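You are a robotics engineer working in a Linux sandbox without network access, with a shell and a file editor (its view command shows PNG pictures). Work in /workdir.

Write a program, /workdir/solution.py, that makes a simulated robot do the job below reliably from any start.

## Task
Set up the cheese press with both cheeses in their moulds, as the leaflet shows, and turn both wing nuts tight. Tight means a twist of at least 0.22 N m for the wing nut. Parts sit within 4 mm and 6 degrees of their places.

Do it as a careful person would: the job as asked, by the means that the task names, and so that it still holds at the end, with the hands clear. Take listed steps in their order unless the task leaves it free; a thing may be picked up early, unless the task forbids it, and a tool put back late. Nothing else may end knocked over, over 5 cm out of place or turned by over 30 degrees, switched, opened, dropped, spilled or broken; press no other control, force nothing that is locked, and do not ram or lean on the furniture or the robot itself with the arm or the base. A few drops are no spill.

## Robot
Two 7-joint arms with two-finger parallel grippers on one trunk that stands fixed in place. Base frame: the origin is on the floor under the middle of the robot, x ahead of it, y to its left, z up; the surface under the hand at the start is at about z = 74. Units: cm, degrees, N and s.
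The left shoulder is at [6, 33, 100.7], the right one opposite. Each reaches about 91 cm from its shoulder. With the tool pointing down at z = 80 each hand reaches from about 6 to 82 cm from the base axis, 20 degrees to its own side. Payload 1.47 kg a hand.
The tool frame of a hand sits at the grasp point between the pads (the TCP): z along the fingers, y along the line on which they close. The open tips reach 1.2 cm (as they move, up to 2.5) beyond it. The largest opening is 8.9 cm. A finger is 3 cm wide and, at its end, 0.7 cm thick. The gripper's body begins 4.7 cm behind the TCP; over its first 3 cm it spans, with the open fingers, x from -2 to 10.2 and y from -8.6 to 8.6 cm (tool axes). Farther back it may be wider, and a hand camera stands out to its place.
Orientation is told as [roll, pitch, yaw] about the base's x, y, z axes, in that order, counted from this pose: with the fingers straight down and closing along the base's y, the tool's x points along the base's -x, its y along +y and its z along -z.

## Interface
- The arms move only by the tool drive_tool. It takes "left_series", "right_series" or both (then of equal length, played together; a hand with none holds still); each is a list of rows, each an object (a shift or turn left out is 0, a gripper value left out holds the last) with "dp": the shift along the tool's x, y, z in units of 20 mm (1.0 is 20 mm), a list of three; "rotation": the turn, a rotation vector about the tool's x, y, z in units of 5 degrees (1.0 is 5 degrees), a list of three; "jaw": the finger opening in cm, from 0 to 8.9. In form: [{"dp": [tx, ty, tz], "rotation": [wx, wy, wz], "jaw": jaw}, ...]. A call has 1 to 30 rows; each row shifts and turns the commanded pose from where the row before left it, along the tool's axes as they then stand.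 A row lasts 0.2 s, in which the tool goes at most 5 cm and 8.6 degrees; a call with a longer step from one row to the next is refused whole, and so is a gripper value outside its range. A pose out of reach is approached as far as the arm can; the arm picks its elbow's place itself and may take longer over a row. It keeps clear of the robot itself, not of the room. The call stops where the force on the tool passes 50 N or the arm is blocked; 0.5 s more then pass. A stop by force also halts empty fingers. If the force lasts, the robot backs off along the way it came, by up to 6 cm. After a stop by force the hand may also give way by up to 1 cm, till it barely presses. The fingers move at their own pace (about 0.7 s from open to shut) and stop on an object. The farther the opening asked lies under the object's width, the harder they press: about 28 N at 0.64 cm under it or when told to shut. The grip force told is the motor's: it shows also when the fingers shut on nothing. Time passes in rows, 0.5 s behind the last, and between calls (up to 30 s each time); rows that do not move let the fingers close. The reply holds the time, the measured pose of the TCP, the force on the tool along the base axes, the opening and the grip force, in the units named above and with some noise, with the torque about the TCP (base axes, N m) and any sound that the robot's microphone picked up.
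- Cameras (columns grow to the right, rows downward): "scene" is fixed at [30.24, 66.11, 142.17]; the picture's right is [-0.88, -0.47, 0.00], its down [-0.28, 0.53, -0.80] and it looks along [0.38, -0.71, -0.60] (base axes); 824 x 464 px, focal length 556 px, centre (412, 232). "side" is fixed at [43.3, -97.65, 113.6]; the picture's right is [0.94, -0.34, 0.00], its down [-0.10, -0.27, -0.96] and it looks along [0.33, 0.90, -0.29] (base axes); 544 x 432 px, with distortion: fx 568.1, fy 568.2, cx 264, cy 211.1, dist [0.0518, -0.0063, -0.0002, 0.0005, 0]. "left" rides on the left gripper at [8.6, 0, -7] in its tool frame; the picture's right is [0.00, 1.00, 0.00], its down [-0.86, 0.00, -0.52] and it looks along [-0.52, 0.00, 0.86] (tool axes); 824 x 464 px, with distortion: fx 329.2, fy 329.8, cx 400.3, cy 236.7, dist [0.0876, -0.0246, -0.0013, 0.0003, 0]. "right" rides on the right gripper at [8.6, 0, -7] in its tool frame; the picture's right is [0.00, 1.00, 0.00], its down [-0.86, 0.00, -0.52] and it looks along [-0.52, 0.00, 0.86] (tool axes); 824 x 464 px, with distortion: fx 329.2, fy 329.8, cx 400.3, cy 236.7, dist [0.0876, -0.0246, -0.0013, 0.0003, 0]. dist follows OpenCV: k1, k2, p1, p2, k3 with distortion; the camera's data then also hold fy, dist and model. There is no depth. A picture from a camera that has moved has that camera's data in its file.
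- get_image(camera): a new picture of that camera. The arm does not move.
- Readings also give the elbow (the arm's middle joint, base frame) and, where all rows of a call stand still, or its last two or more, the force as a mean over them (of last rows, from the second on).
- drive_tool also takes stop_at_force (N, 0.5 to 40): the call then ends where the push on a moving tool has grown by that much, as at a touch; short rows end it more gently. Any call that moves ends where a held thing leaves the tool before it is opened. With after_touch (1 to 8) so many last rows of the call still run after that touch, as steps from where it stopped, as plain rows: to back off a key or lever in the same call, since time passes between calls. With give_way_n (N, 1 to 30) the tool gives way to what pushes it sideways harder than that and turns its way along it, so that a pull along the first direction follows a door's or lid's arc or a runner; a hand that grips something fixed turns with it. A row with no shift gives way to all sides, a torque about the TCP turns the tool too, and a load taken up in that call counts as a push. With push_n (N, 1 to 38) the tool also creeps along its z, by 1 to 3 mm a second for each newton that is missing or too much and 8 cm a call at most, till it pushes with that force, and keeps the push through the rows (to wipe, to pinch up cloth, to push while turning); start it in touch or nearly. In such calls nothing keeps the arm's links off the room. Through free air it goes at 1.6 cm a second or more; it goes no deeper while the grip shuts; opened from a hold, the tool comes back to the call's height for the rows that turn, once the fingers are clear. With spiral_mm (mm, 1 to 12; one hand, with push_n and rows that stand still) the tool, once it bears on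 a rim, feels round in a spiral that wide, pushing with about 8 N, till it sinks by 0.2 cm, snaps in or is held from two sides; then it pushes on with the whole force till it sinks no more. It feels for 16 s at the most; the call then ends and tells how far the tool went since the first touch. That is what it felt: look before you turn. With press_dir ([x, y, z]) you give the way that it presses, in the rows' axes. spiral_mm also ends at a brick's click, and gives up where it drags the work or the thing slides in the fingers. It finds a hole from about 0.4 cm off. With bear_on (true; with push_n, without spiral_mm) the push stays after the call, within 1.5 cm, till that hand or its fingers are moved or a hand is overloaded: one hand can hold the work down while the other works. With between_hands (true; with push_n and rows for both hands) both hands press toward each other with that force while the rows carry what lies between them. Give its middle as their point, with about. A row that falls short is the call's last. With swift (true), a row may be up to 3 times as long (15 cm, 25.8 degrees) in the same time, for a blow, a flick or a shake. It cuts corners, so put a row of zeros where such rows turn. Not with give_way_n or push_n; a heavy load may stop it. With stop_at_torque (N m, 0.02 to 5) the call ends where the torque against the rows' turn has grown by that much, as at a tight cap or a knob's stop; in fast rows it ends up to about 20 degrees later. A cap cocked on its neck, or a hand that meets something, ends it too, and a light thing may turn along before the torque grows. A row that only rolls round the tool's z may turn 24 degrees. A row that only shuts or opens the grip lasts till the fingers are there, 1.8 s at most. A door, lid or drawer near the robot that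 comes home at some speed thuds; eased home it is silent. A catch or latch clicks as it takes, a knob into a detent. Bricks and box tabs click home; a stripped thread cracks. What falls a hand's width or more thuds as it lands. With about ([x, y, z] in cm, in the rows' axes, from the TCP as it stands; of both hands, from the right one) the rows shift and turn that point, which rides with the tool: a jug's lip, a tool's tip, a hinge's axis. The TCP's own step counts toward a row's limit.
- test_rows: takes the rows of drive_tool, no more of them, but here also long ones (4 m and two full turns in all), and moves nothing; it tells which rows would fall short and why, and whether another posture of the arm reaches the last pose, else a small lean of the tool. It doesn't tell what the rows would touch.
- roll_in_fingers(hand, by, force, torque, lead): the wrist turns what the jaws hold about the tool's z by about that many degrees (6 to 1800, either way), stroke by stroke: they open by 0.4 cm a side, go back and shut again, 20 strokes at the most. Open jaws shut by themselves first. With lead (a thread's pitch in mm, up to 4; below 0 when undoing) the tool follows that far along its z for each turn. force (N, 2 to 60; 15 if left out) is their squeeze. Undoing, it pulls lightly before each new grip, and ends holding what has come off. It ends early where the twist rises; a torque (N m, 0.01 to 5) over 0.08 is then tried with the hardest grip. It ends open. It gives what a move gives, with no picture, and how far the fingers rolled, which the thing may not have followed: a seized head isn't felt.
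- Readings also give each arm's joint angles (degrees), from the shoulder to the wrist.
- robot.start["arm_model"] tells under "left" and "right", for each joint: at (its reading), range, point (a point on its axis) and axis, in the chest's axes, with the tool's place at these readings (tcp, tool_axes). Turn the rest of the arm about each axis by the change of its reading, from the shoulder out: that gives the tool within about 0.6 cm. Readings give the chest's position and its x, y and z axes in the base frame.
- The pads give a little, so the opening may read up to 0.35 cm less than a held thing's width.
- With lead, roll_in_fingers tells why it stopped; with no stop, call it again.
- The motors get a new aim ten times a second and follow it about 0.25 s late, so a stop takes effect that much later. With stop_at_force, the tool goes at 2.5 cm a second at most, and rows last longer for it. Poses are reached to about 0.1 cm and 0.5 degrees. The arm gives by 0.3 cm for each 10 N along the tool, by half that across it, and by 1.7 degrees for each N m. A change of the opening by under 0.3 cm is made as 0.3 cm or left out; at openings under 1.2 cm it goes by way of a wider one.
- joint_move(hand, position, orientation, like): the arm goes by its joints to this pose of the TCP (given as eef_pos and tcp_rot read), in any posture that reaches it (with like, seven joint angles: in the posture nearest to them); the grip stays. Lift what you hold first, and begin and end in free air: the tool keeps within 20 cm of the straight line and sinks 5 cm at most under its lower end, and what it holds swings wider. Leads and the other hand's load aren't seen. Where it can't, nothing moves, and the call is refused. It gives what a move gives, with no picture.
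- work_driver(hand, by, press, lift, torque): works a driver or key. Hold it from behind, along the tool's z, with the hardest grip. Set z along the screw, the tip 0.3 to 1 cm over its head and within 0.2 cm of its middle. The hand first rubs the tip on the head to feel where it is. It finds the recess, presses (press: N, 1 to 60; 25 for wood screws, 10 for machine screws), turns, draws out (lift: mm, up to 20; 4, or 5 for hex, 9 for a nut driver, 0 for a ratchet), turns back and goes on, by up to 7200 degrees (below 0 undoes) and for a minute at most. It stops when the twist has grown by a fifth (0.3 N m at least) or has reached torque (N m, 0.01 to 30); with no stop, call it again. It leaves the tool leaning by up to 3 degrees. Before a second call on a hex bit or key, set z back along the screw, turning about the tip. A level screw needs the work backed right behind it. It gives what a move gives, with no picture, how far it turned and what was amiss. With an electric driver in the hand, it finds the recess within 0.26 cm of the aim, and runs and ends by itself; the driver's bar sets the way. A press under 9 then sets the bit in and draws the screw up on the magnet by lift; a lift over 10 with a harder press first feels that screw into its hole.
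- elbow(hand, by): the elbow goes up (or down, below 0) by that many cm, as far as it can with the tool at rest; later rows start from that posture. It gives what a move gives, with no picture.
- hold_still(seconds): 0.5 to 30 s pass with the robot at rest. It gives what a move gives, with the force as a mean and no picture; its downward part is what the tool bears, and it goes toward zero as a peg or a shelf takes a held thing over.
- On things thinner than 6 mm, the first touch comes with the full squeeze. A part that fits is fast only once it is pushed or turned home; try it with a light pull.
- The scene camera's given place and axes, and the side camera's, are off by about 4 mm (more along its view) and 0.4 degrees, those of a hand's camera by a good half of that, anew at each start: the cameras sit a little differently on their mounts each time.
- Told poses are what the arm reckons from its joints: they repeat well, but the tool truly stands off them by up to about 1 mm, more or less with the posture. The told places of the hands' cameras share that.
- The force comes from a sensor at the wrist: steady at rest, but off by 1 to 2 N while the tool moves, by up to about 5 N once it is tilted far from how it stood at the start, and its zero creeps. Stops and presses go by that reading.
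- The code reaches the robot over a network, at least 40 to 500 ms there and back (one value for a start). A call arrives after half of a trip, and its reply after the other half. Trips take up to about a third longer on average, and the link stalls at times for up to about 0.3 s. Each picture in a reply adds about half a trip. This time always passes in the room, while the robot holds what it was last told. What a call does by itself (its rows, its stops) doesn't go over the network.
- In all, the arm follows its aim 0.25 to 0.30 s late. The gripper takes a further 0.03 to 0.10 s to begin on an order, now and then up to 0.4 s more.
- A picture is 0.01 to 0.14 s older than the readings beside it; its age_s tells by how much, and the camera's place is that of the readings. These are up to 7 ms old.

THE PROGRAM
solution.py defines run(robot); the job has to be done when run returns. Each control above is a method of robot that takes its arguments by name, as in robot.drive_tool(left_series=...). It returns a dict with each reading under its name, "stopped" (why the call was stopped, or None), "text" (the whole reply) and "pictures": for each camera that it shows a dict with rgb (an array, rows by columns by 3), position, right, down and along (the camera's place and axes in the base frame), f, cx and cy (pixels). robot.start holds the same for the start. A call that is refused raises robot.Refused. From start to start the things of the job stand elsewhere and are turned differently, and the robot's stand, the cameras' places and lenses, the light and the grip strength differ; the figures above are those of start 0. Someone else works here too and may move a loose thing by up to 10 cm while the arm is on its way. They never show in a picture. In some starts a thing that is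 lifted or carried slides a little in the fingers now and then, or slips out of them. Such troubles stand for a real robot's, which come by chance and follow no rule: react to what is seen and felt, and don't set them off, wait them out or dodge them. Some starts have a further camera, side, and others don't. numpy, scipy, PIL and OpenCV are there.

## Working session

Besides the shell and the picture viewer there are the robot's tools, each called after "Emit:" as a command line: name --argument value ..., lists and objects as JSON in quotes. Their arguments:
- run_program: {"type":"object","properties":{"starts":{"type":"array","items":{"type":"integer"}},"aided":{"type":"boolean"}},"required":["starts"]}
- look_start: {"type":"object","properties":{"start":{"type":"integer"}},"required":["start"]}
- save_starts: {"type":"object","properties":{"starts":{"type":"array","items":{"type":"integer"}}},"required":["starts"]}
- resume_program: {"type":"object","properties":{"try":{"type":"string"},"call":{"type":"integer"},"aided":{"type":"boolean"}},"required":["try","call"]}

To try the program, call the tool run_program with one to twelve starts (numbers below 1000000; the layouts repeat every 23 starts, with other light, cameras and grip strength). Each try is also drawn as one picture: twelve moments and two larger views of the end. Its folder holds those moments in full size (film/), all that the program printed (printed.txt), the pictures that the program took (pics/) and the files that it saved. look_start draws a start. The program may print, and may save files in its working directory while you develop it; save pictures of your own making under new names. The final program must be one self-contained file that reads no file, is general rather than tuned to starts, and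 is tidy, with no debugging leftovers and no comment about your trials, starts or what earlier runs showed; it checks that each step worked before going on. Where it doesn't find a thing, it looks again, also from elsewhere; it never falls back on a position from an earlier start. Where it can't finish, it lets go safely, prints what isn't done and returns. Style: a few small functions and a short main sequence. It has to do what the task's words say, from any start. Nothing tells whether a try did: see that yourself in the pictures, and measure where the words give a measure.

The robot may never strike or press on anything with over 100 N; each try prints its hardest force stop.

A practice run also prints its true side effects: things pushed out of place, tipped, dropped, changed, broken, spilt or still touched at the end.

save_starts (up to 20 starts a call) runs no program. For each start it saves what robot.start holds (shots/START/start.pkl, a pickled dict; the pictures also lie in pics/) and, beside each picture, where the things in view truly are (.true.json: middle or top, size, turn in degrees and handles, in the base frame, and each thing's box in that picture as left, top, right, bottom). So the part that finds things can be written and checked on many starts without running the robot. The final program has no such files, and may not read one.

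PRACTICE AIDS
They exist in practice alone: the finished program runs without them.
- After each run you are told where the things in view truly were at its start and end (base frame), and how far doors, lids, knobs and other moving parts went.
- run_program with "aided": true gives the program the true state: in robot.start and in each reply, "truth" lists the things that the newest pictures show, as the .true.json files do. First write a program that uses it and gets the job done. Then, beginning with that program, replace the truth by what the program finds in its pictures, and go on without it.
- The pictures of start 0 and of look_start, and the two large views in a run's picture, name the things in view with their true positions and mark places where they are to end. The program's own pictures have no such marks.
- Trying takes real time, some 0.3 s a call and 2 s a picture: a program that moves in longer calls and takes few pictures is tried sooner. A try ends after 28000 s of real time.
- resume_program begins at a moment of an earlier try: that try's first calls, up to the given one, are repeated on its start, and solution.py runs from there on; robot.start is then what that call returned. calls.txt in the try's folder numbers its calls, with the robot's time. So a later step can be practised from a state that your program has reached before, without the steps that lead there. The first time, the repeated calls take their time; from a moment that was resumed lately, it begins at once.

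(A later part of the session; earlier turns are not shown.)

```bash
cd /workdir && cat src/60_handling.py src/70_press.py src/90_run.py
```

```text
# ---------------------------------------------------------------- handling

@dataclass
class Grip:
    width: float            # between the fingers
    low: float              # height of the fingertips' lowest corner over the part's underside
    middle: float           # height at which the tool's axis crosses the part's
    azimuths: range         # the sides from which the part can be taken
    lean: float             # the lean that suits it best
    along: float = 0.0      # how far toward the camera from the part's middle


ANY_SIDE, ENDS, FLANKS = range(0, 360, 15), range(0, 360, 180), range(90, 360, 180)
GRIPS = {"drain board": Grip(1.2, 1.85, 2.9, FLANKS, 25), "cheese": Grip(4.9, 1.1, 2.3, ANY_SIDE, 25),
         "mould": Grip(5.8, 2.0, 3.8, ANY_SIDE, 25), "follower": Grip(2.4, 2.35, 3.7, ANY_SIDE, 20),
         "bar": Grip(3.2, 0.35, 0.9, ENDS, 30, 2), "wing nut": Grip(1.8, 0.35, 0.9, ENDS, 0)}
LEANS = (0, 5, 12, 20, 25, 30, 38)
# For a part that lies on its side: its width, and how far from its underside it is pinched
PINCHES = {"wing nut": (4.6, 2.3), "cheese": (4.9, 2.3), "mould": (5.8, 3.3), "follower": (5.0, 1.8)}


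def lying(part):
    return part.kind in PINCHES and part.tilt > 40


def grasp(kind, azimuth, lean):
    """The tool's pose in the frame of an upright part that it holds."""
    grip, radians = GRIPS[kind], np.radians(lean)
    beyond = (grip.middle - grip.low - 1.5 * np.sin(radians)) / np.cos(radians)
    return (turn(Z, azimuth) @ shift(grip.along, 0, grip.middle) @ pointing(0, lean)
            @ shift(0, 0, beyond - tip_reach(grip.width)))


def approach(part, tool):
    """The pose from which a part is looked at, and the one in which it is gripped."""
    if lying(part):
        return [shift(0, 0, np.ptp(part.points[:, 2]) + 2) @ tool, tool]
    return [shift(part.pose[:3, 2] * (part.shape.height - GRIPS[part.kind].low + 1.5)) @ tool, tool]


class Hands(Bench):
    """Taking parts up and setting them down."""

    def pinch(self, part):
        """The tool's pose just above the ground across a lying part, the camera toward the part's top."""
        width, along = PINCHES[part.kind]
        top = unit(part.pose[:3, 2] * [1, 1, 0])
        return shift(*(part.at + along * top)[:2], self.ground(part) + tip_reach(width) + 0.2) @ pointing(heading(top))

    def taking_cost(self, arm, part, tool):
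        width = PINCHES[part.kind][0] if lying(part) else GRIPS[part.kind].width
        return self.awkwardness(arm, approach(part, tool), width + 1.6, part)

    def best_grasp(self, arm, part, lean):
        """The cost of taking an upright part with that lean, and the best azimuth."""
        def tool(azimuth):
            return part.pose @ grasp(part.kind, azimuth, lean)

        return cheapest(GRIPS[part.kind].azimuths, lambda azimuth: arm.strain(tool(azimuth)),
                        lambda azimuth: self.taking_cost(arm, part, tool(azimuth)))

    def look_closely(self, arm, part):
        """Checks from where the hand is that the part is as believed, and refines its pose."""
        believed, views = part.pose, [View(arm)]
        levels = [TABLE, SLATE, SLATE + PLACES[part.kind][0]]
        if not (self.examine(part, views) if part.kind == "wing nut" or lying(part) else
                self.refit(part, views, 0.9, levels=levels)):
            part.pose = believed
            raise Trouble(f"the {part.kind} is not where it was", part)
        return angle(believed[:3, 2], part.pose[:3, 2]) < 25 and angle(believed[:3, 0], part.pose[:3, 0]) < 25

    def take(self, arm, part, tool_for):
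        """Looks at the part from close by, grips it in the pose that tool_for gives, and lifts it."""
        width = PINCHES[part.kind][0] if lying(part) else GRIPS[part.kind].width
        self.rise(arm)
        arm.jaws(width + 1.6)
        self.travel(arm, approach(part, tool_for(part))[0])
        if not self.look_closely(arm, part) or self.taking_cost(arm, part, tool_for(part)) == np.inf:
            raise Trouble(f"the {part.kind} lies otherwise than it seemed")
        above, tool = approach(part, tool_for(part))
        arm.line(above)
        arm.glide(tool)
        if lying(part):         # the tips come forward as they shut, and should then all but graze the ground
            arm.feel(shift(0, 0, -0.9) @ tool, 2.5)
            arm.line(shift(0, 0, tip_reach(width) - tip_reach(width + 1.6) + 0.08) @ arm.pose)
        arm.jaws(0)
        if abs(arm.gap - width) > 0.4:
            arm.jaws(width + 1.6)
            arm.line(above, 1)
            raise Trouble(f"the fingers did not close on the {part.kind} as they should")
        arm.load, arm.hold = part, inv(shift(0, 0, arm.pose[2, 3] - tool[2, 3]) @ tool) @ part.pose
        arm.line(above, 1)

    def release(self, arm):
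        """Opens the fingers and lifts them clear."""
        part, arm.load = arm.load, None
        arm.jaws(arm.gap + 0.9)
        lowest = apply(arm.pose, hand_points(round(arm.gap, 1)))[:, 2].min()
        arm.line(shift(0, 0, part.points[:, 2].max() + 1 - lowest) @ arm.pose, 1)

    def set_down(self, arm, taker):
        """Sets the held part on a free place of the slate that the taker reaches well. It is brought as near to
        upright as the hand can lean; it tips the rest of the way by itself."""
        part, slate = arm.load, self.one("slate")
        lean = np.clip(heading([-arm.hold[2, 2], arm.hold[0, 2]]) % 360 - 360 * (arm.hold[0, 2] < 0 > arm.hold[2, 2]), -30, 68)
        room = np.vstack([circle(radius, 1.7) for radius in (2, 4, 6)])

        def tool(option):
            spot, twist = option
            attitude = pointing(arm.bearing(spot) + twist, lean)
            held = apply(attitude @ arm.hold, part.shape.points)
            return put(attitude, spot - [*held[:, :2].mean(0), held[:, 2].min()])

        def guess(option):
            spot = option[0]
            return arm.strain(tool(option)) + ((norm((spot - taker.pivots[0])[:2]) - 55) / 12) ** 2 + norm(spot - part.at) / 30

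        def extra(option):
            tools = [shift(0, 0, height) @ tool(option) for height in (1, 0)]
            return self.crowding(room + option[0], [part]) + self.awkwardness(arm, tools, round(arm.gap) + 1, part, arm.hold)

        spots = apply(slate.pose, grid(4, 36, 12, 0)) * [1, 1, 0] + SLATE * Z
        _, best = cheapest([(spot, twist) for spot in spots for twist in (-90, -30, 0, 30, 90)], guess, extra, 25)
        if best is None:
            raise Trouble(f"there is no room to set the {part.kind} down")
        self.travel(arm, shift(0, 0, 1.5) @ tool(best))
        arm.feel(shift(0, 0, -1.5) @ tool(best), 2.5)
        self.release(arm)
        if part.tilt < 45:
            axis = np.cross(part.pose[:3, 2], Z)
            part.pose = put(turn(unit(axis + 1e-9), part.tilt) @ part.pose, np.r_[part.at[:2], SLATE])

    def inspect(self, part):
        """Takes a close look at a part."""
        def tool(option):
            return aim(part.middle, option[0].bearing(part.at) + option[1], 26, 21)

        _, best = cheapest([(arm, twist) for arm in self.arms for twist in range(-120, 121, 30)],
                           lambda option: option[0].strain(tool(option)),
                           lambda option: self.awkwardness(option[0], [tool(option)], 7, part), 3)
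        if best is not None:
            self.rise(best[0])
            best[0].jaws(7)
            self.travel(best[0], tool(best))
            self.look_closely(best[0], part)

    def shove(self, part):
        """Pushes a part that the fingers can't get round into the open, with the shut fingers."""
        def stroke(option):
            arm, azimuth, side = option
            way = turn(Z, azimuth)[:3, 0]
            behind = part.middle + way * (((part.points - part.middle) @ way).min() - 1.3)
            near_slate = self.on_slate(behind, -2.5)
            start = shift(*behind[:2], max(self.ground(part), SLATE * near_slate) + 0.25 + tip_reach(0))
            start = start @ pointing(azimuth + side)
            return [shift(0, 0, part.shape.height + 2) @ start, start, shift(6 * way) @ start], 4 * way

        def extra(option):
            tools, way = stroke(option)
            moved = Part(part.kind, shift(way) @ part.pose)
            if self.on_slate(part.middle) != self.on_slate(moved.middle, 3 if self.on_slate(part.middle) else -3):
                return np.inf
            hand = apply(self.pinch(moved), hand_points(6.2)) if lying(part) else moved.middle + circle(part.shape.radius + 2, 0)
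            return (self.crowding(hand, [part]) + self.crowding(moved.points + 0.4 * Z, [part])
                    + self.awkwardness(option[0], tools, 0, part))

        _, best = cheapest([(arm, azimuth, side) for arm in self.arms for azimuth in range(0, 360, 20) for side in (-90, 90)],
                           lambda option: option[0].strain(stroke(option)[0][1]), extra, 30)
        if best is None:
            raise Trouble(f"the {part.kind} can't be got at")
        arm, ((above, start, end), way) = best[0], stroke(best)
        self.rise(arm)
        arm.jaws(0)
        self.travel(arm, above)
        for pose in (start, end):
            arm.glide(pose)
        arm.line(shift(-0.2 * way + 5 * Z) @ end, 1)
        part.pose = shift(way) @ part.pose

    def bring_to_hand(self, part, taker):
        """One step toward having the part stand upright where the taker can grip it."""
        self.inspect(part)
        if lying(part):
            tool = self.pinch(part)
            cost, arm = cheapest(self.arms, lambda arm: arm.strain(tool), lambda arm: self.taking_cost(arm, part, tool))
            tool_for = self.pinch
        else:
            cost, azimuth, arm, lean = min(((*self.best_grasp(arm, part, lean), arm, lean) for arm in self.arms for lean in LEANS),
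                                           key=lambda option: option[0])

            def tool_for(found):
                return found.pose @ grasp(part.kind, azimuth, lean)
        if cost == np.inf:
            self.shove(part)
        else:
            self.take(arm, part, tool_for)
            self.set_down(arm, taker)


# ---------------------------------------------------------------- the press

RING = BED_TOP + BOARD_TOP
# For each kind's place: its height over the slate, how deep the part goes into it, and how far it is from the middle
PLACES = {"drain board": (BED_TOP, 0.5, 0), "cheese": (RING, 0.6, RING_X), "mould": (RING, 3.6, RING_X),
          "follower": (RING + 3.6, 2.0, RING_X), "bar": (RING + 8.4, ROD_TOP - RING - 8.4, 0),
          "wing nut": (ROD_TOP - 0.6, 0.6, ROD_X)}
GUIDES = {"drain board": ["bed"], "cheese": ["drain board"], "mould": ["drain board", "cheese"], "follower": ["mould"],
          "bar": ["bed"], "wing nut": ["bar", "bed"]}        # the parts that show where a place is
BAR_TOP = SLATE + PLACES["bar"][0] + 1.6
TIGHT = 0.34            # the twist given to a nut, well over the 0.22 N m asked for
FORK, PLAY = 2.2, 28    # the opening that takes a nut loosely, and the angle that its wings then have either way


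def place_path(kind, tool):
    """The poses in which a held part is compared with its place, is about to enter it and is in it."""
    depth, aside = PLACES[kind][1], tool[:3, 1] * np.sign(-tool[0, 1]) if kind == "bar" else np.cross(tool[:3, 1], Z)
    return [shift(3.7 * unit(aside) + (depth + 2) * Z) @ tool, shift(0, 0, depth + 0.6) @ tool, tool]


class Press(Hands):
    """The press as it is put together. A place is a kind and an end: 1 left, -1 right, 0 the middle."""

    def __init__(self, robot):
        super().__init__(robot)
        self.seated = {}

    def loose(self, kind):
        return [part for part in self.all(kind) if part not in self.seated.values()]

    def guides(self, kind, end):
        return [self.seated[name, end] if name in ROUND else self.one(name) for name in GUIDES[kind]]

    def seat(self, kind, end):
        """Where a part is to go."""
        height, _, out = PLACES[kind]
        middles = [guide.at + guide.pose[:3, 0] * np.sign(guide.pose[1, 0]) * end * out * (guide.kind not in ROUND)
                   for guide in self.guides(kind, end)]
        return shift(*np.mean(middles, 0)[:2], SLATE + height) @ turn(Z, heading(self.one("bed").pose[:3, 0]))

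    def refit_built_in(self, part, views):
        """Refits a part of the press, which hardly ever tilts; tells whether it is seen."""
        believed = part.pose
        if not self.refit(part, views, levels=[SLATE + PLACES.get(part.kind, [0])[0]], doubt=0.3):
            part.pose = believed
        return seen(part)

    def best_entry(self, arm, part, goal, lean):
        """The cost of putting the part at the goal with that lean, and the best azimuth."""
        kind = part.kind
        azimuths = ANY_SIDE if kind == "wing nut" else GRIPS[kind].azimuths
        start = turn(Z, -30) if kind == "wing nut" else np.eye(4)      # a nut is turned on from there

        def awkwardness(azimuth):
            hold = inv(grasp(kind, azimuth, lean))
            return self.awkwardness(arm, place_path(kind, goal @ inv(hold)), GRIPS[kind].width + 0.8, part, hold)

        return cheapest(azimuths, lambda azimuth: arm.strain(goal @ start @ grasp(kind, azimuth, lean)), awkwardness)

    def plan(self, parts, goal, arms):
        """Which arm takes which of the parts to the goal, with what lean and from which azimuths; or None."""
        def guess(option):
            arm, part, lean = option
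            return ((lean - GRIPS[part.kind].lean) / 12) ** 2 + norm(part.at - arm.pivots[0]) / 10

        def ends(option):
            arm, part, lean = option
            taking, azimuths[option, 0] = self.best_grasp(arm, part, lean)
            putting, azimuths[option, 1] = self.best_entry(arm, part, goal, lean) if taking < np.inf else (0, None)
            return taking + putting

        azimuths = {}
        _, best = cheapest([(arm, part, lean) for arm in arms for part in parts if not lying(part) for lean in LEANS],
                           guess, ends)
        return best and (*best, azimuths[best, 0], azimuths[best, 1])

    def insert(self, arm, end, azimuth):
        """Compares the held part with its place in one picture, and lowers it in till it bears."""
        part, kind = arm.load, arm.load.kind

        def path():
            turned = turn(Z, azimuth - heading(np.cross(Z, inv(arm.hold)[:3, 1])))
            goal = self.seat(kind, end) @ (turned if end else turn(Z, 180 * (turned[0, 0] < 0)))
            return place_path(kind, goal @ inv(arm.hold))

        self.travel(arm, path()[0])
        for _ in range(3):
            views = [View(arm)]
            slides = [turn(arm.pose[:3, 1], degrees) for degrees in range(-20, 21, 4)]
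            if not self.refit(part, views, 0.9, slides, [part.at[2]]):
                raise Trouble(f"the {kind} is not seen in the fingers")
            arm.hold = inv(arm.pose) @ part.pose
            if not [self.refit_built_in(guide, views) for guide in self.guides(kind, end)][0]:
                raise Trouble("the press is not seen where it was")
            look, entry, home = path()
            arm.line(shift(0, 0, look[2, 3] - entry[2, 3]) @ entry, 1)
            arm.glide(entry)
            if arm.feel(shift(0, 0, -0.5) @ home) < 0.5 + min(0.5, PLACES[kind][1] * 0.6):
                return
            arm.line(shift(0, 0, look[2, 3] - arm.pose[2, 3]) @ arm.pose, 1)
            arm.line(look, 1)
        raise Trouble(f"the {kind} does not go into its place")

    def check_seated(self, arm, part, end):
        """Looks whether a part that was let go sits in its place."""
        views, height = [View(arm)], self.seat(part.kind, end)[2, 3]
        part.pose = shift(*part.at[:2], height) @ turn(Z, heading(part.pose[:3, 0]))
        self.refit(part, views, levels=[height], doubt=0.15)
        self.refit_built_in(self.guides(part.kind, end)[0], views)
        off = part.at - self.seat(part.kind, end)[:3, 3]
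        if not seen(part) or norm(off[:2]) > 0.3 or abs(off[2]) > 0.35 or part.tilt > 3:
            raise Trouble(f"the {part.kind} does not sit in its place", None if seen(part) else part)

    def start_thread(self, arm):
        """Presses the held nut on its rod and gives it the first part of a turn."""
        nut = arm.load
        arm.play([STILL] * 4, push_n=5)
        if arm.line(shift(nut.at) @ turn(Z, -60) @ shift(-nut.at) @ arm.pose, stop_at_torque=0.15):
            raise Trouble("the wing nut binds on its rod")

    def fit_part(self, kind, end):
        """Takes a part of the kind and puts it in its place at that end."""
        goal = self.seat(kind, end)
        own = self.arms[goal[1, 3] < self.one("bed").at[1]]
        arms, parts = self.arms, self.loose(kind)
        if kind == "wing nut":
            arms, parts = [own], [max(parts, key=lambda nut: nut.at[1] * end)]
        for _ in range(6):
            plan = self.plan(parts, goal, arms)
            if plan:
                break
            self.bring_to_hand(parts[0], own)
        else:
            raise Trouble(f"there is no way to take the {kind} to its place")
        arm, part, lean, taking, putting = plan
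        self.take(arm, part, lambda found: found.pose @ grasp(kind, taking, lean))
        self.insert(arm, end, putting)
        if kind == "wing nut":
            self.start_thread(arm)
        self.release(arm)
        self.check_seated(arm, part, end)
        self.seated[kind, end] = part

    def tighten(self, end):
        """Runs a nut down its rod half a turn at a time, with the fingers as a loose fork, and turns it tight."""
        arm, nut = self.arms[end < 0], self.seated["wing nut", end]
        bearing, wings = arm.bearing(nut.at), np.r_[nut.at[:2], BAR_TOP + 1.7]
        twist = (heading(nut.pose[:3, 0]) - bearing + 60) % 180 - 60
        tools = (put(pointing(bearing, lean), wings) @ turn(Z, -twist) @ shift(0, 0, -1.5) for lean in (0, 3, 6, 9, 12))
        tool = next(tool for tool in tools if arm.posture(shift(0, 0, 3) @ tool) is not None)
        arm.jaws(5.8)
        self.travel(arm, shift(0, 0, 3) @ tool)
        arm.glide(tool)
        for stroke in range(22):
            zero = arm.read("ft_torque")[2]
            arm.jaws(FORK)
            if arm.roll(arm.twist(arm.pose) + 115, 22 if stroke < 9 else 4.5, stop_at_torque=0.12):
                while arm.read("ft_torque")[2] - zero < TIGHT and arm.twist(arm.pose) > -150:
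                    arm.roll(1.5, 2)
            felt = arm.read("ft_torque")[2] - zero
            nut.pose = put(turn(Z, heading(arm.pose[:3, 0]) + PLAY), nut.at)
            arm.jaws(5.8)
            if felt >= TIGHT:
                break
            arm.roll(-180 - PLAY, 23)
        arm.line(shift(0, 0, 3) @ arm.pose, 1)
        nut.pose = put(nut.pose, np.r_[nut.at[:2], BAR_TOP])
        self.refit(nut, [View(arm)], turns=[turn(Z, degrees) for degrees in range(-20, 21, 5)], levels=[BAR_TOP])
        if felt < TIGHT or not seen(nut):
            raise Trouble("the wing nut is not tight on the bar")

    def recover(self, trouble):
        """Gets back to empty hands and known places after a step has failed."""
        for arm in self.arms:
            if arm.load:
                self.set_down(arm, arm)
        if trouble.lost:
            self.search(trouble.lost)


STEPS = [("drain board", 0), ("cheese", -1), ("cheese", 1), ("mould", -1), ("mould", 1), ("follower", 1),
         ("follower", -1), ("bar", 0), ("wing nut", -1), ("wing nut", 1)]


def run(robot):
    press = Press(robot)
    press.survey()
    for kind, end in STEPS:
        for attempt in range(4):
            try:
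                if (kind, end) not in press.seated:
                    press.fit_part(kind, end)
                    if kind == "wing nut":
                        press.tighten(end)
                break
            except Trouble as trouble:
                if attempt == 3:
                    raise
                press.recover(trouble)
    for arm in press.arms:
        press.park(arm)
```

```bash
cd /workdir && cat dev/tail.py dev/mk.py dev/sim.py dev/lg.sh dev/ed.py; cat tmp/p1.py; cat tmp/lay.txt | head -80; ls runs
```

```text
# ================================================================ development tail
import pickle, time, base64, traceback
np.set_printoptions(suppress=True, linewidth=200, precision=2)
NAMES={'press bed':'bed','drain board':'drain board','cheese mould':'mould','small round cheese':'cheese','follower':'follower','press bar':'bar','wing nut':'wing nut','cheese press parts board':'slate'}
MID={'bed':7.55,'drain board':1.9,'mould':2.8,'cheese':1.8,'follower':2.4,'bar':.8,'wing nut':1.2,'slate':.45}
LOG=open('log.txt','w'); DEPTH=[0]; VIEWS=[]
def log(*a): print('%4d %5.0f'%(Proxy.n,Arm.reading.get('time',0)),'  '*DEPTH[0],*a,file=LOG,flush=True)
def err(part):
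    T=[t for t in Proxy.truth if NAMES.get(t['name'])==part.kind]
    if not T: return ''
    c=apply(part.pose,Z*MID[part.kind]); t=min(T,key=lambda t:norm(c-t['centre']))
    dy=(heading(part.pose[:3,0])-t['yaw']+90)%180-90 if part.kind not in ROUND else 0
    return 'err %s yaw %.1f tilt %.0f'%(c-t['centre'],dy,t['tilt'])
def show(p): return '%s %s y%.1f t%.1f s%.2f %s'%(p.kind,p.at,heading(p.pose[:3,0]),p.tilt,p.support,err(p))
class Proxy:
    n=0; truth=[]
    def __init__(s,r): s.r=r; s.Refused=r.Refused; s.start=r.start
    def __getattr__(s,name):
        def f(**k):
            Proxy.n+=1
            try: o=getattr(s.r,name)(**k)
            except s.r.Refused as e: log('REFUSED',name,k if name=='joint_move' else '',e); print(Proxy.n,'refused'); raise
            Proxy.truth=o.get('truth',Proxy.truth)
            for l in o.get('text','').split('\n'):
                if 'heard' in l: log(l); print(Proxy.n,l)
            if name!='get_image' and (o['stopped'] or VERBOSE or 'sound' in o):
                h=k.get('hand') or ('left' if 'left_series' in k else 'right')
                log('.',name[:5],h[0],{a:b for a,b in k.items() if a.startswith(('stop','push','spir','give'))},o[h+'_eef_pos'],'gap',o[h+'_finger_gap'],o[h+'_grasp_force'],'F',o[h+'_contact_force'],'T',o[h+'_ft_torque'],(o['stopped'] or '')[:75],o.get('sound',''))
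            return o
        return f
def wrap(cls,name,after=None,before=None):
    inner=getattr(cls,name)
    def f(s,*a,**k):
        if before: before(s,*a,**k); DEPTH[0]+=1
        try: r=inner(s,*a,**k)
        except Trouble as e:
            if not getattr(e,'told',0): log('TROUBLE in',name,e); print(Proxy.n,'trouble',name,e); e.told=1
            raise
        finally:
            if before: DEPTH[0]-=1
        if after: after(s,r,*a,**k)
        return r
    setattr(cls,name,f)
def overlay(v,parts,name):
    im=cv2.resize(v.rgb[:,:,::-1].clip(0,255).astype(np.uint8),None,fx=1.5,fy=1.5,interpolation=cv2.INTER_CUBIC)
    for p in parts:
        if p.kind in('slate','leaflet'): continue
        P,n,m,w=v.trace(p,parts,1)
        for (a,b),mm,ww in zip((v.project(P)+.5)*1.5-.5,m,w): cv2.circle(im,(int(round(a)),int(round(b))),1,(0,255,0) if abs(mm)<1 and ww>.3 else (0,0,255),-1)
    cv2.imwrite(name,im,[cv2.IMWRITE_JPEG_QUALITY,80])
INCAND=[0]
def after_refit(s,r,part,views,*a,**k):
    if INCAND[0]: return
    log('refit',show(part))
    if len(views)==1: overlay(views[0],s.parts,'v%04d.jpg'%views[0].n)
def after_view(s,r,arm): s.n=Proxy.n; VIEWS.append(dict(n=s.n,side=arm.side,tool=s.tool,gap=arm.gap,truth=Proxy.truth))
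wrap(View,'__init__',after_view)
wrap(Bench,'refit',after_refit)
def cand_before(s,*a,**k): INCAND[0]=1
def cand_after(s,r,*a,**k): INCAND[0]=0; log('candidate',show(r))
wrap(Bench,'best_candidate',cand_after,cand_before)
wrap(Bench,'search',None,lambda s,p:(log('search',p.kind),print(Proxy.n,'search',p.kind)))
wrap(Press,'plan',lambda s,r,*a,**k:log('plan',r and (r[0].side,r[1].at,r[2:])))
wrap(Arm,'feel',lambda s,r,*a,**k:log('feel left %.2f'%r,s.load and show(s.load)))
def checkpoint(s,*a,**k):
    log('==',*a)
    state=dict(parts=s.parts,seated=s.seated,arms=[(x.mount,x.grey) for x in s.arms],model=s.arms[0].robot.start['arm_model'],n=Proxy.n)
    state['parts']=[(p.kind,p.pose,p.support) for p in s.parts]; state['seated']={k:s.parts.index(p) for k,p in s.seated.items()}
    pickle.dump(state,open('ck%04d.pkl'%Proxy.n,'wb'))
wrap(Press,'fit_part',None,checkpoint); wrap(Press,'tighten',None,checkpoint)
wrap(Arm,'roll',lambda s,r,d,*a,**k:d>0 and log('roll %.0f'%d,'tw %.0f'%s.twist(s.pose),'T',s.read('ft_torque'),'F',s.read('contact_force'),s.gap,r,[(t['centre'],t['yaw']) for t in Proxy.truth if t['name']=='wing nut' and t['centre'][2]>85]))
for name in [n for n in ('take','insert','release','check_seated','inspect','shove','set_down','start_thread','recover','look_again') if hasattr(Press,n)]:
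    wrap(Press,name,None,(lambda n:lambda s,*a,**k:log(n))(name))
final_run=run
def run(robot):
    t0=time.time(); robot=Proxy(robot)
    if RESUME:
        state=pickle.loads(base64.b64decode(RESUME)); robot.start=dict(robot.start,arm_model=state['model']); Proxy.n=state['n']
        def survey(s):
            s.parts=[Part(*p) for p in state['parts']]; s.seated={k:s.parts[i] for k,i in state['seated'].items()}
            for x,(m,g) in zip(s.arms,state['arms']): x.mount,x.grey=m,g
        Bench.survey=survey
    try: (EXPERIMENT if 'EXPERIMENT' in globals() else final_run)(robot)
    except Exception: print(traceback.format_exc()[-900:]); log(traceback.format_exc())
    pickle.dump(VIEWS,open('views.pkl','wb'))
    print('calls',Proxy.n,'sim',Arm.reading['time'],'real %.0f'%(time.time()-t0))
"""mk.py [final] [-v] [ck=path] [x=experiment.py]"""
import sys,glob,base64
a=sys.argv[1:]
s=''.join(open(f).read() for f in sorted(glob.glob('/workdir/src/*.py')))
if 'final' not in a:
    ck=[x[3:] for x in a if x.startswith('ck=')]
    s+='\nVERBOSE=%r\nRESUME=%r\n'%('-v' in a,base64.b64encode(open(ck[0],'rb').read()) if ck else None)
    s+=open('/workdir/dev/tail.py').read()
    for x in a:
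        if x.startswith('x='): s+=open(x[2:]).read()
compile(s,'solution.py','exec')
open('/workdir/solution.py','w').write(s)
exec(open('/workdir/dev/off.py').read())
import re
class FakeRobot: pass
def layouts():
    out={};N={'cheese mould':'mould','cheese press parts b':'slate','drain board':'drain board','follower':'follower','press bar':'bar','press bed':'bed','small round cheese':'cheese','wing nut':'wing nut'}
    for l in open('/workdir/tmp/lay.txt'):
        if not l.startswith(' '): k=int(l.split()[0]); out[k]=[]; continue
        m=re.match(r'\s+(.*?) \[(.*?)\] \[(.*?)\] (\S+) (\S+)',l)
        if not m or m[1] not in N: continue
        out[k].append((N[m[1]],np.array(eval(m[2])),float(m[4]),float(m[5])))
    out[15].append(('slate',np.array([65.5,-9.5,74.4]),-90,0)); out[19].append(('slate',np.array([64.4,5.3,74.4]),-91,0))
    return out
LAY=layouts()
def world(k):
    r=FakeRobot(); r.start=pickle.load(open(f'/workdir/shots/{k}/start.pkl','rb')); p=Press(r)
    for kind,c,yaw,tilt in LAY[k]:
        if kind in('slate','bed'): yaw%=180
        if kind=='wing nut': pose=shift(c)@turn(Z,yaw)@turn(X,tilt)@shift(0,0,-1.2)
        elif kind=='slate': pose=shift(c[0],c[1],74)@turn(Z,yaw)
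        else: pose=shift(c[0],c[1],74.9)@turn(Z,yaw)
        p.parts.append(Part(kind,pose,1))
    p.parts.append(Part('leaflet',p.one('slate').pose))
    return p
def restore(path):
    st=pickle.load(open(path,'rb')); r=FakeRobot(); r.start=dict(pickle.load(open('/workdir/shots/0/start.pkl','rb')),arm_model=st['model']); p=Press(r)
    p.parts=[Part(*x) for x in st['parts']]; p.seated={k:p.parts[i] for k,i in st['seated'].items()}
    for x,(m,g) in zip(p.arms,st['arms']): x.mount,x.grey=m,g
    return p
def rooms(p,points,without=()):
    out={'table':points[:,2].min()-TABLE}
    for part in p.parts:
        if part not in without:
            local=apply(inv(part.pose),points); r=min(s.distance(local) for s in part.shape.solids)
            if r<1.5: out[part.kind+'%.0f'%part.at[1]]=round(r,2)
    return out
import json
def run_views(run,first=0):
    """views of a dev run, with calibrated mounts"""
    d=f'/workdir/runs/{run}/'; ck=sorted(glob.glob(d+'ck*.pkl')); st=pickle.load(open(ck[0],'rb'))
    arms={s:FakeArm(s) for s in('left','right')}
    for s,(m,g) in zip(arms,st['arms']): arms[s].mount,arms[s].grey=m,g
    recs=pickle.load(open(d+'views.pkl','rb'))
    files=sorted(f for f in glob.glob(d+'pics/*.png') if not os.path.basename(f).startswith('000_'))[-len(recs):]
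    for r,f in zip(recs,files):
        if r['n']<first: continue
        j=json.load(open(f[:-3]+'json')); pic=dict(j,rgb=cv2.imread(f)[:,:,::-1].copy())
        v=arms[r['side']].view(dict(r,pic=pic,tag='')); v.n=r['n']; yield v
import os
def true_parts(v):
    out=[]
    for t in v.rec['truth']:
        kind=NAMES.get(t['name'])
        if kind and kind!='slate' and t['tilt']==0: out.append(Part(kind,shift(np.array(t['centre'])-Z*MID[kind]-Z*0.05*(kind=='bed')*-1)@turn(Z,t['yaw'])))
    return out
#!/bin/bash
# lg.sh run from to
awk -v a=${2:-0} -v b=${3:-99999} '$1>=a && $1<=b' /workdir/runs/$1/log.txt | grep -v " \. joint" | grep -v "take$\|insert$\|release$\|check_seated$" | grep -v "the force on the tool changed" | sed -e 's/  */ /g' | cut -c1-170
def sub(path, old, new, count=1):
    path='/workdir/'+path
    s=open(path).read()
    assert old in s, (path, old)
    open(path,'w').write(s.replace(old,new,count))
exec(open('/workdir/dev/sim.py').read())
STEPS = [("drain board", 0), ("cheese", -1), ("cheese", 1), ("mould", -1), ("mould", 1), ("follower", 1),("follower", -1), ("bar", 0)]
for k in map(int,sys.argv[1:]):
    p=world(k); row=[]; t=time.time()
    for kind,end in STEPS:
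        goal=p.seat(kind,end)
        try:
            arm,part,lean,a,b=p.plan(p.loose(kind),goal,p.arms); row.append('%s%d/%d/%d'%(arm.side[0],lean,arm.twist(part.pose@grasp(kind,a,lean)),arm.twist(goal@grasp(kind,b,lean))))
        except Trouble:
            part=p.loose(kind)[0]; arm=p.arms[0 if part.at[1]>p.one('bed').at[1] else 1]
            row.append('FAIL %s '%kind+' '.join('%d:%.0f,%.0f'%(l,p.plan_end(arm,part,part.pose,l,False)[0],p.plan_end(arm,part,goal,l,True)[0]) for l in (0,12,25,38)))
        part.pose=goal; p.seated[kind,end]=part
    print(k,'%.0fs'%(time.time()-t),*row,flush=True)
0 True [ 30.24  66.11 142.17] [ 0.3799 -0.7075 -0.596 ] 556.3 (464, 824, 3) 329.2 (464, 824, 3) [45.53, 8.18, 103.54] [40.47, -22.41, 105.54] [0.01, -0.01, 100.69]
     cheese mould [73.0, 11.3, 77.7] [5.8, 5.8, 5.6] 93.0 0
     cheese mould [81.7, 26.1, 77.7] [5.8, 5.8, 5.6] -3.0 0
     cheese press parts b [65.5, -9.5, 74.4] [84.0, 34.0, 0.9] -90.0 0
     drain board [50.1, -3.7, 76.8] [17.6, 7.6, 3.8] -9.0 0
     follower [63.8, -30.8, 77.3] [5.0, 5.0, 4.8] -68.0 0
     follower [74.5, -29.5, 77.3] [5.0, 5.0, 4.8] -90.0 0
     press bar [77.5, -41.0, 75.7] [27.2, 3.2, 1.6] -17.0 0
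     press bed [67.9, -11.1, 82.4] [27.4, 12.0, 15.1] 87.0 0
     small round cheese [63.1, 28.0, 76.7] [4.9, 4.9, 3.6] -120.0 0
     small round cheese [64.0, 11.5, 76.7] [4.9, 4.9, 3.6] -90.0 0
     wing nut [46.5, 6.9, 74.9] [4.6, 1.8, 2.4] -31.0 90
     wing nut [53.2, -24.6, 75.8] [4.6, 1.8, 2.4] 83.0 90
1 True [  7.67 100.9  158.58] [ 0.3894 -0.736  -0.5538] 637.4 (464, 824, 3) 329.2 (464, 824, 3) [37.59, 11.0, 107.82] [42.95, -17.19, 104.15] [0.0, -0.01, 100.7]
     cheese mould [67.7, 22.2, 77.7] [5.8, 5.8, 5.6] 50.0 0
     cheese mould [71.6, 36.5, 77.7] [5.8, 5.8, 5.6] 169.0 0
     cheese press parts b [60.5, 0.5, 74.4] [84.0, 34.0, 0.9] -90.0 0
     drain board [44.7, -0.9, 76.8] [17.6, 7.6, 3.8] 111.0 0
     follower [60.0, -19.5, 77.3] [5.0, 5.0, 4.8] -90.0 0
     follower [72.5, -18.5, 77.3] [5.0, 5.0, 4.8] 73.0 0
     press bar [66.0, -34.9, 75.7] [27.2, 3.2, 1.6] 154.0 0
     press bed [64.0, 0.5, 82.4] [27.4, 12.0, 15.1] -90.0 0
     small round cheese [59.0, 21.5, 76.7] [4.9, 4.9, 3.6] -90.0 0
     small round cheese [59.0, 38.2, 76.7] [4.9, 4.9, 3.6] -76.0 0
     wing nut [42.3, -16.1, 75.0] [4.6, 1.8, 2.4] -72.0 131
     wing nut [51.0, 33.5, 75.8] [4.6, 1.8, 2.4] -142.0 90
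2 True [ 79.77 -65.75 164.68] [-0.1978  0.6019 -0.7737] 367.4 (464, 824, 3) 329.2 (464, 824, 3) [37.53, 57.71, 107.0] [42.2, -19.11, 108.72] [0.01, -0.0, 100.69]
     cheese mould [72.7, 33.5, 77.7] [5.8, 5.8, 5.6] -141.0 0
     cheese mould [73.7, 17.2, 77.7] [5.8, 5.8, 5.6] -90.0 0
     cheese press parts b [64.7, -3.8, 74.4] [84.0, 34.0, 0.9] -90.0 0
     drain board [49.5, -6.8, 76.8] [17.6, 7.6, 3.8] -78.0 0
     follower [64.1, -23.8, 77.3] [5.0, 5.0, 4.8] -90.0 0
     follower [77.0, -21.7, 77.3] [5.0, 5.0, 4.8] 97.0 0
     press bar [75.6, -34.9, 75.7] [27.2, 3.2, 1.6] -154.0 0
     press bed [68.2, -3.8, 82.4] [27.4, 12.0, 15.1] -90.0 0
     small round cheese [63.2, 17.2, 76.7] [4.9, 4.9, 3.6] -90.0 0
     small round cheese [75.7, 24.6, 76.7] [4.9, 4.9, 3.6] 94.0 0
     wing nut [54.0, -20.0, 75.8] [4.6, 1.8, 2.4] 77.0 90
     wing nut [55.6, 12.3, 75.8] [4.6, 1.8, 2.4] 72.0 90
3 True [ 15.91 -83.62 137.25] [ 0.5063  0.6624 -0.5521] 598.0 (464, 824, 3) 329.2 (464, 824, 3) [48.5, 10.83, 100.89] [40.87, -28.43, 110.5] [-0.01, 0.0, 100.71]
     cheese mould [69.8, 10.6, 77.7] [5.8, 5.8, 5.6] 77.0 0
     cheese mould [78.2, 22.3, 77.4] [5.8, 5.8, 5.6] 149.0 14
     cheese press parts b [58.7, -10.3, 74.4] [84.0, 34.0, 0.9] -92.0 0
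     drain board [45.4, -3.7, 76.8] [17.6, 7.6, 3.8] -155.0 0
     follower [57.5, -30.3, 77.3] [5.0, 5.0, 4.8] -92.0 0
     follower [69.3, -30.3, 77.3] [5.0, 5.0, 4.8] -71.0 0
     press bar [63.5, -46.9, 75.7] [27.2, 3.2, 1.6] -32.0 0
     press bed [62.2, -10.4, 82.4] [27.4, 12.0, 15.1] -92.0 0
     small round cheese [61.0, 19.9, 76.7] [4.9, 4.9, 3.6] 76.0 0
     small round cheese [61.5, 8.0, 76.7] [4.9, 4.9, 3.6] 90.0 0
     wing nut [49.8, -31.5, 75.8] [4.6, 1.8, 2.4] 102.0 90
     wing nut [52.7, 13.7, 75.8] [4.6, 1.8, 2.4] -122.0 90
4 True [ 99.75  49.03 149.32] [-0.4955 -0.5548 -0.6683] 497.1 (464, 824, 3) 329.2 (464, 824, 3) [38.06, 9.18, 109.14] [35.82, -29.35, 109.59] [-0.01, -0.01, 100.69]
     cheese mould [67.2, 10.0, 77.7] [5.8, 5.8, 5.6] -56.0 0
     cheese mould [75.1, 21.4, 77.7] [5.8, 5.8, 5.6] -95.0 0
     cheese press parts b [59.2, -9.8, 74.4] [84.0, 34.0, 0.9] -89.0 0
     drain board [45.0, -5.5, 76.8] [17.6, 7.6, 3.8] 17.0 0
     follower [59.1, -29.9, 77.3] [5.0, 5.0, 4.8] -89.0 0
     follower [70.1, -29.8, 77.3] [5.0, 5.0, 4.8] -35.0 0
     press bar [59.0, -49.0, 75.7] [27.2, 3.2, 1.6] 134.0 0
     press bed [62.7, -9.8, 82.4] [27.4, 12.0, 15.1] -89.0 0
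     small round cheese [58.4, 10.8, 76.7] [4.9, 4.9, 3.6] -73.0 0
     small round cheese [66.8, 28.2, 76.7] [4.9, 4.9, 3.6] 14.0 0
     wing nut [40.7, -33.2, 74.9] [4.6, 1.8, 2.4] -148.0 90
     wing nut [46.4, 17.4, 75.8] [4.6, 1.8, 2.4] -147.0 90
5 True [120.04  34.44 179.7 ] [-0.559  -0.1669 -0.8122] 590.4 (464, 824, 3) 329.2 (464, 824, 3) [45.66, 66.01, 108.76] [42.18, -19.02, 106.68] [0.02, -0.01, 100.7]
     cheese mould [72.9, 20.5, 77.7] [5.8, 5.8, 5.6] 52.0 0
     cheese mould [80.8, 29.6, 77.7] [5.8, 5.8, 5.6] -19.0 0
     cheese press parts b [65.5, 0.5, 74.4] [84.0, 34.0, 0.9] -90.0 0
     drain board [48.1, 19.3, 76.8] [17.6, 7.6, 3.8] 9.0 5
     follower [65.0, -19.5, 77.3] [5.0, 5.0, 4.8] -90.0 0
     follower [75.1, -18.1, 77.3] [5.0, 5.0, 4.8] 46.0 0
     press bar [69.9, -38.2, 75.7] [27.2, 3.2, 1.6] -81.0 0
     press bed [69.0, 0.5, 82.4] [27.4, 12.0, 15.1] -90.0 0
     small round cheese [63.6, 19.8, 76.7] [4.9, 4.9, 3.6] -19.0 0
     small round cheese [64.0, 31.0, 76.7] [4.9, 4.9, 3.6] -90.0 0
     wing nut [55.3, -23.1, 75.8] [4.6, 1.8, 2.4] -45.0 90
     wing nut [58.6, 38.3, 75.8] [4.6, 1.8, 2.4] 18.0 90
6 True [136.03  28.73 160.11] [-0.7167 -0.1173 -0.6874] 637.4 (464, 824, 3) 329.2 (464, 824, 3) [34.11, 61.58, 110.61] [44.69, -11.96, 100.16] [0.0, -0.01, 100.71]
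     cheese mould [74.5, 26.5, 77.7] [5.8, 5.8, 5.6] -90.0 0
003_start0
004_start0
005_start0
006_start0
007_start0
008_start0
009_start1
009_start15
010_start10
010_start12
010_start14
010_start17
010_start19
010_start20
010_start21
010_start3
010_start4
010_start5
010_start6
011_start0
012_start0
013_start0
013_start1
013_start3
014_start0
014_start12
014_start3
014_start5
015_start0
015_start1
015_start12
015_start5
```

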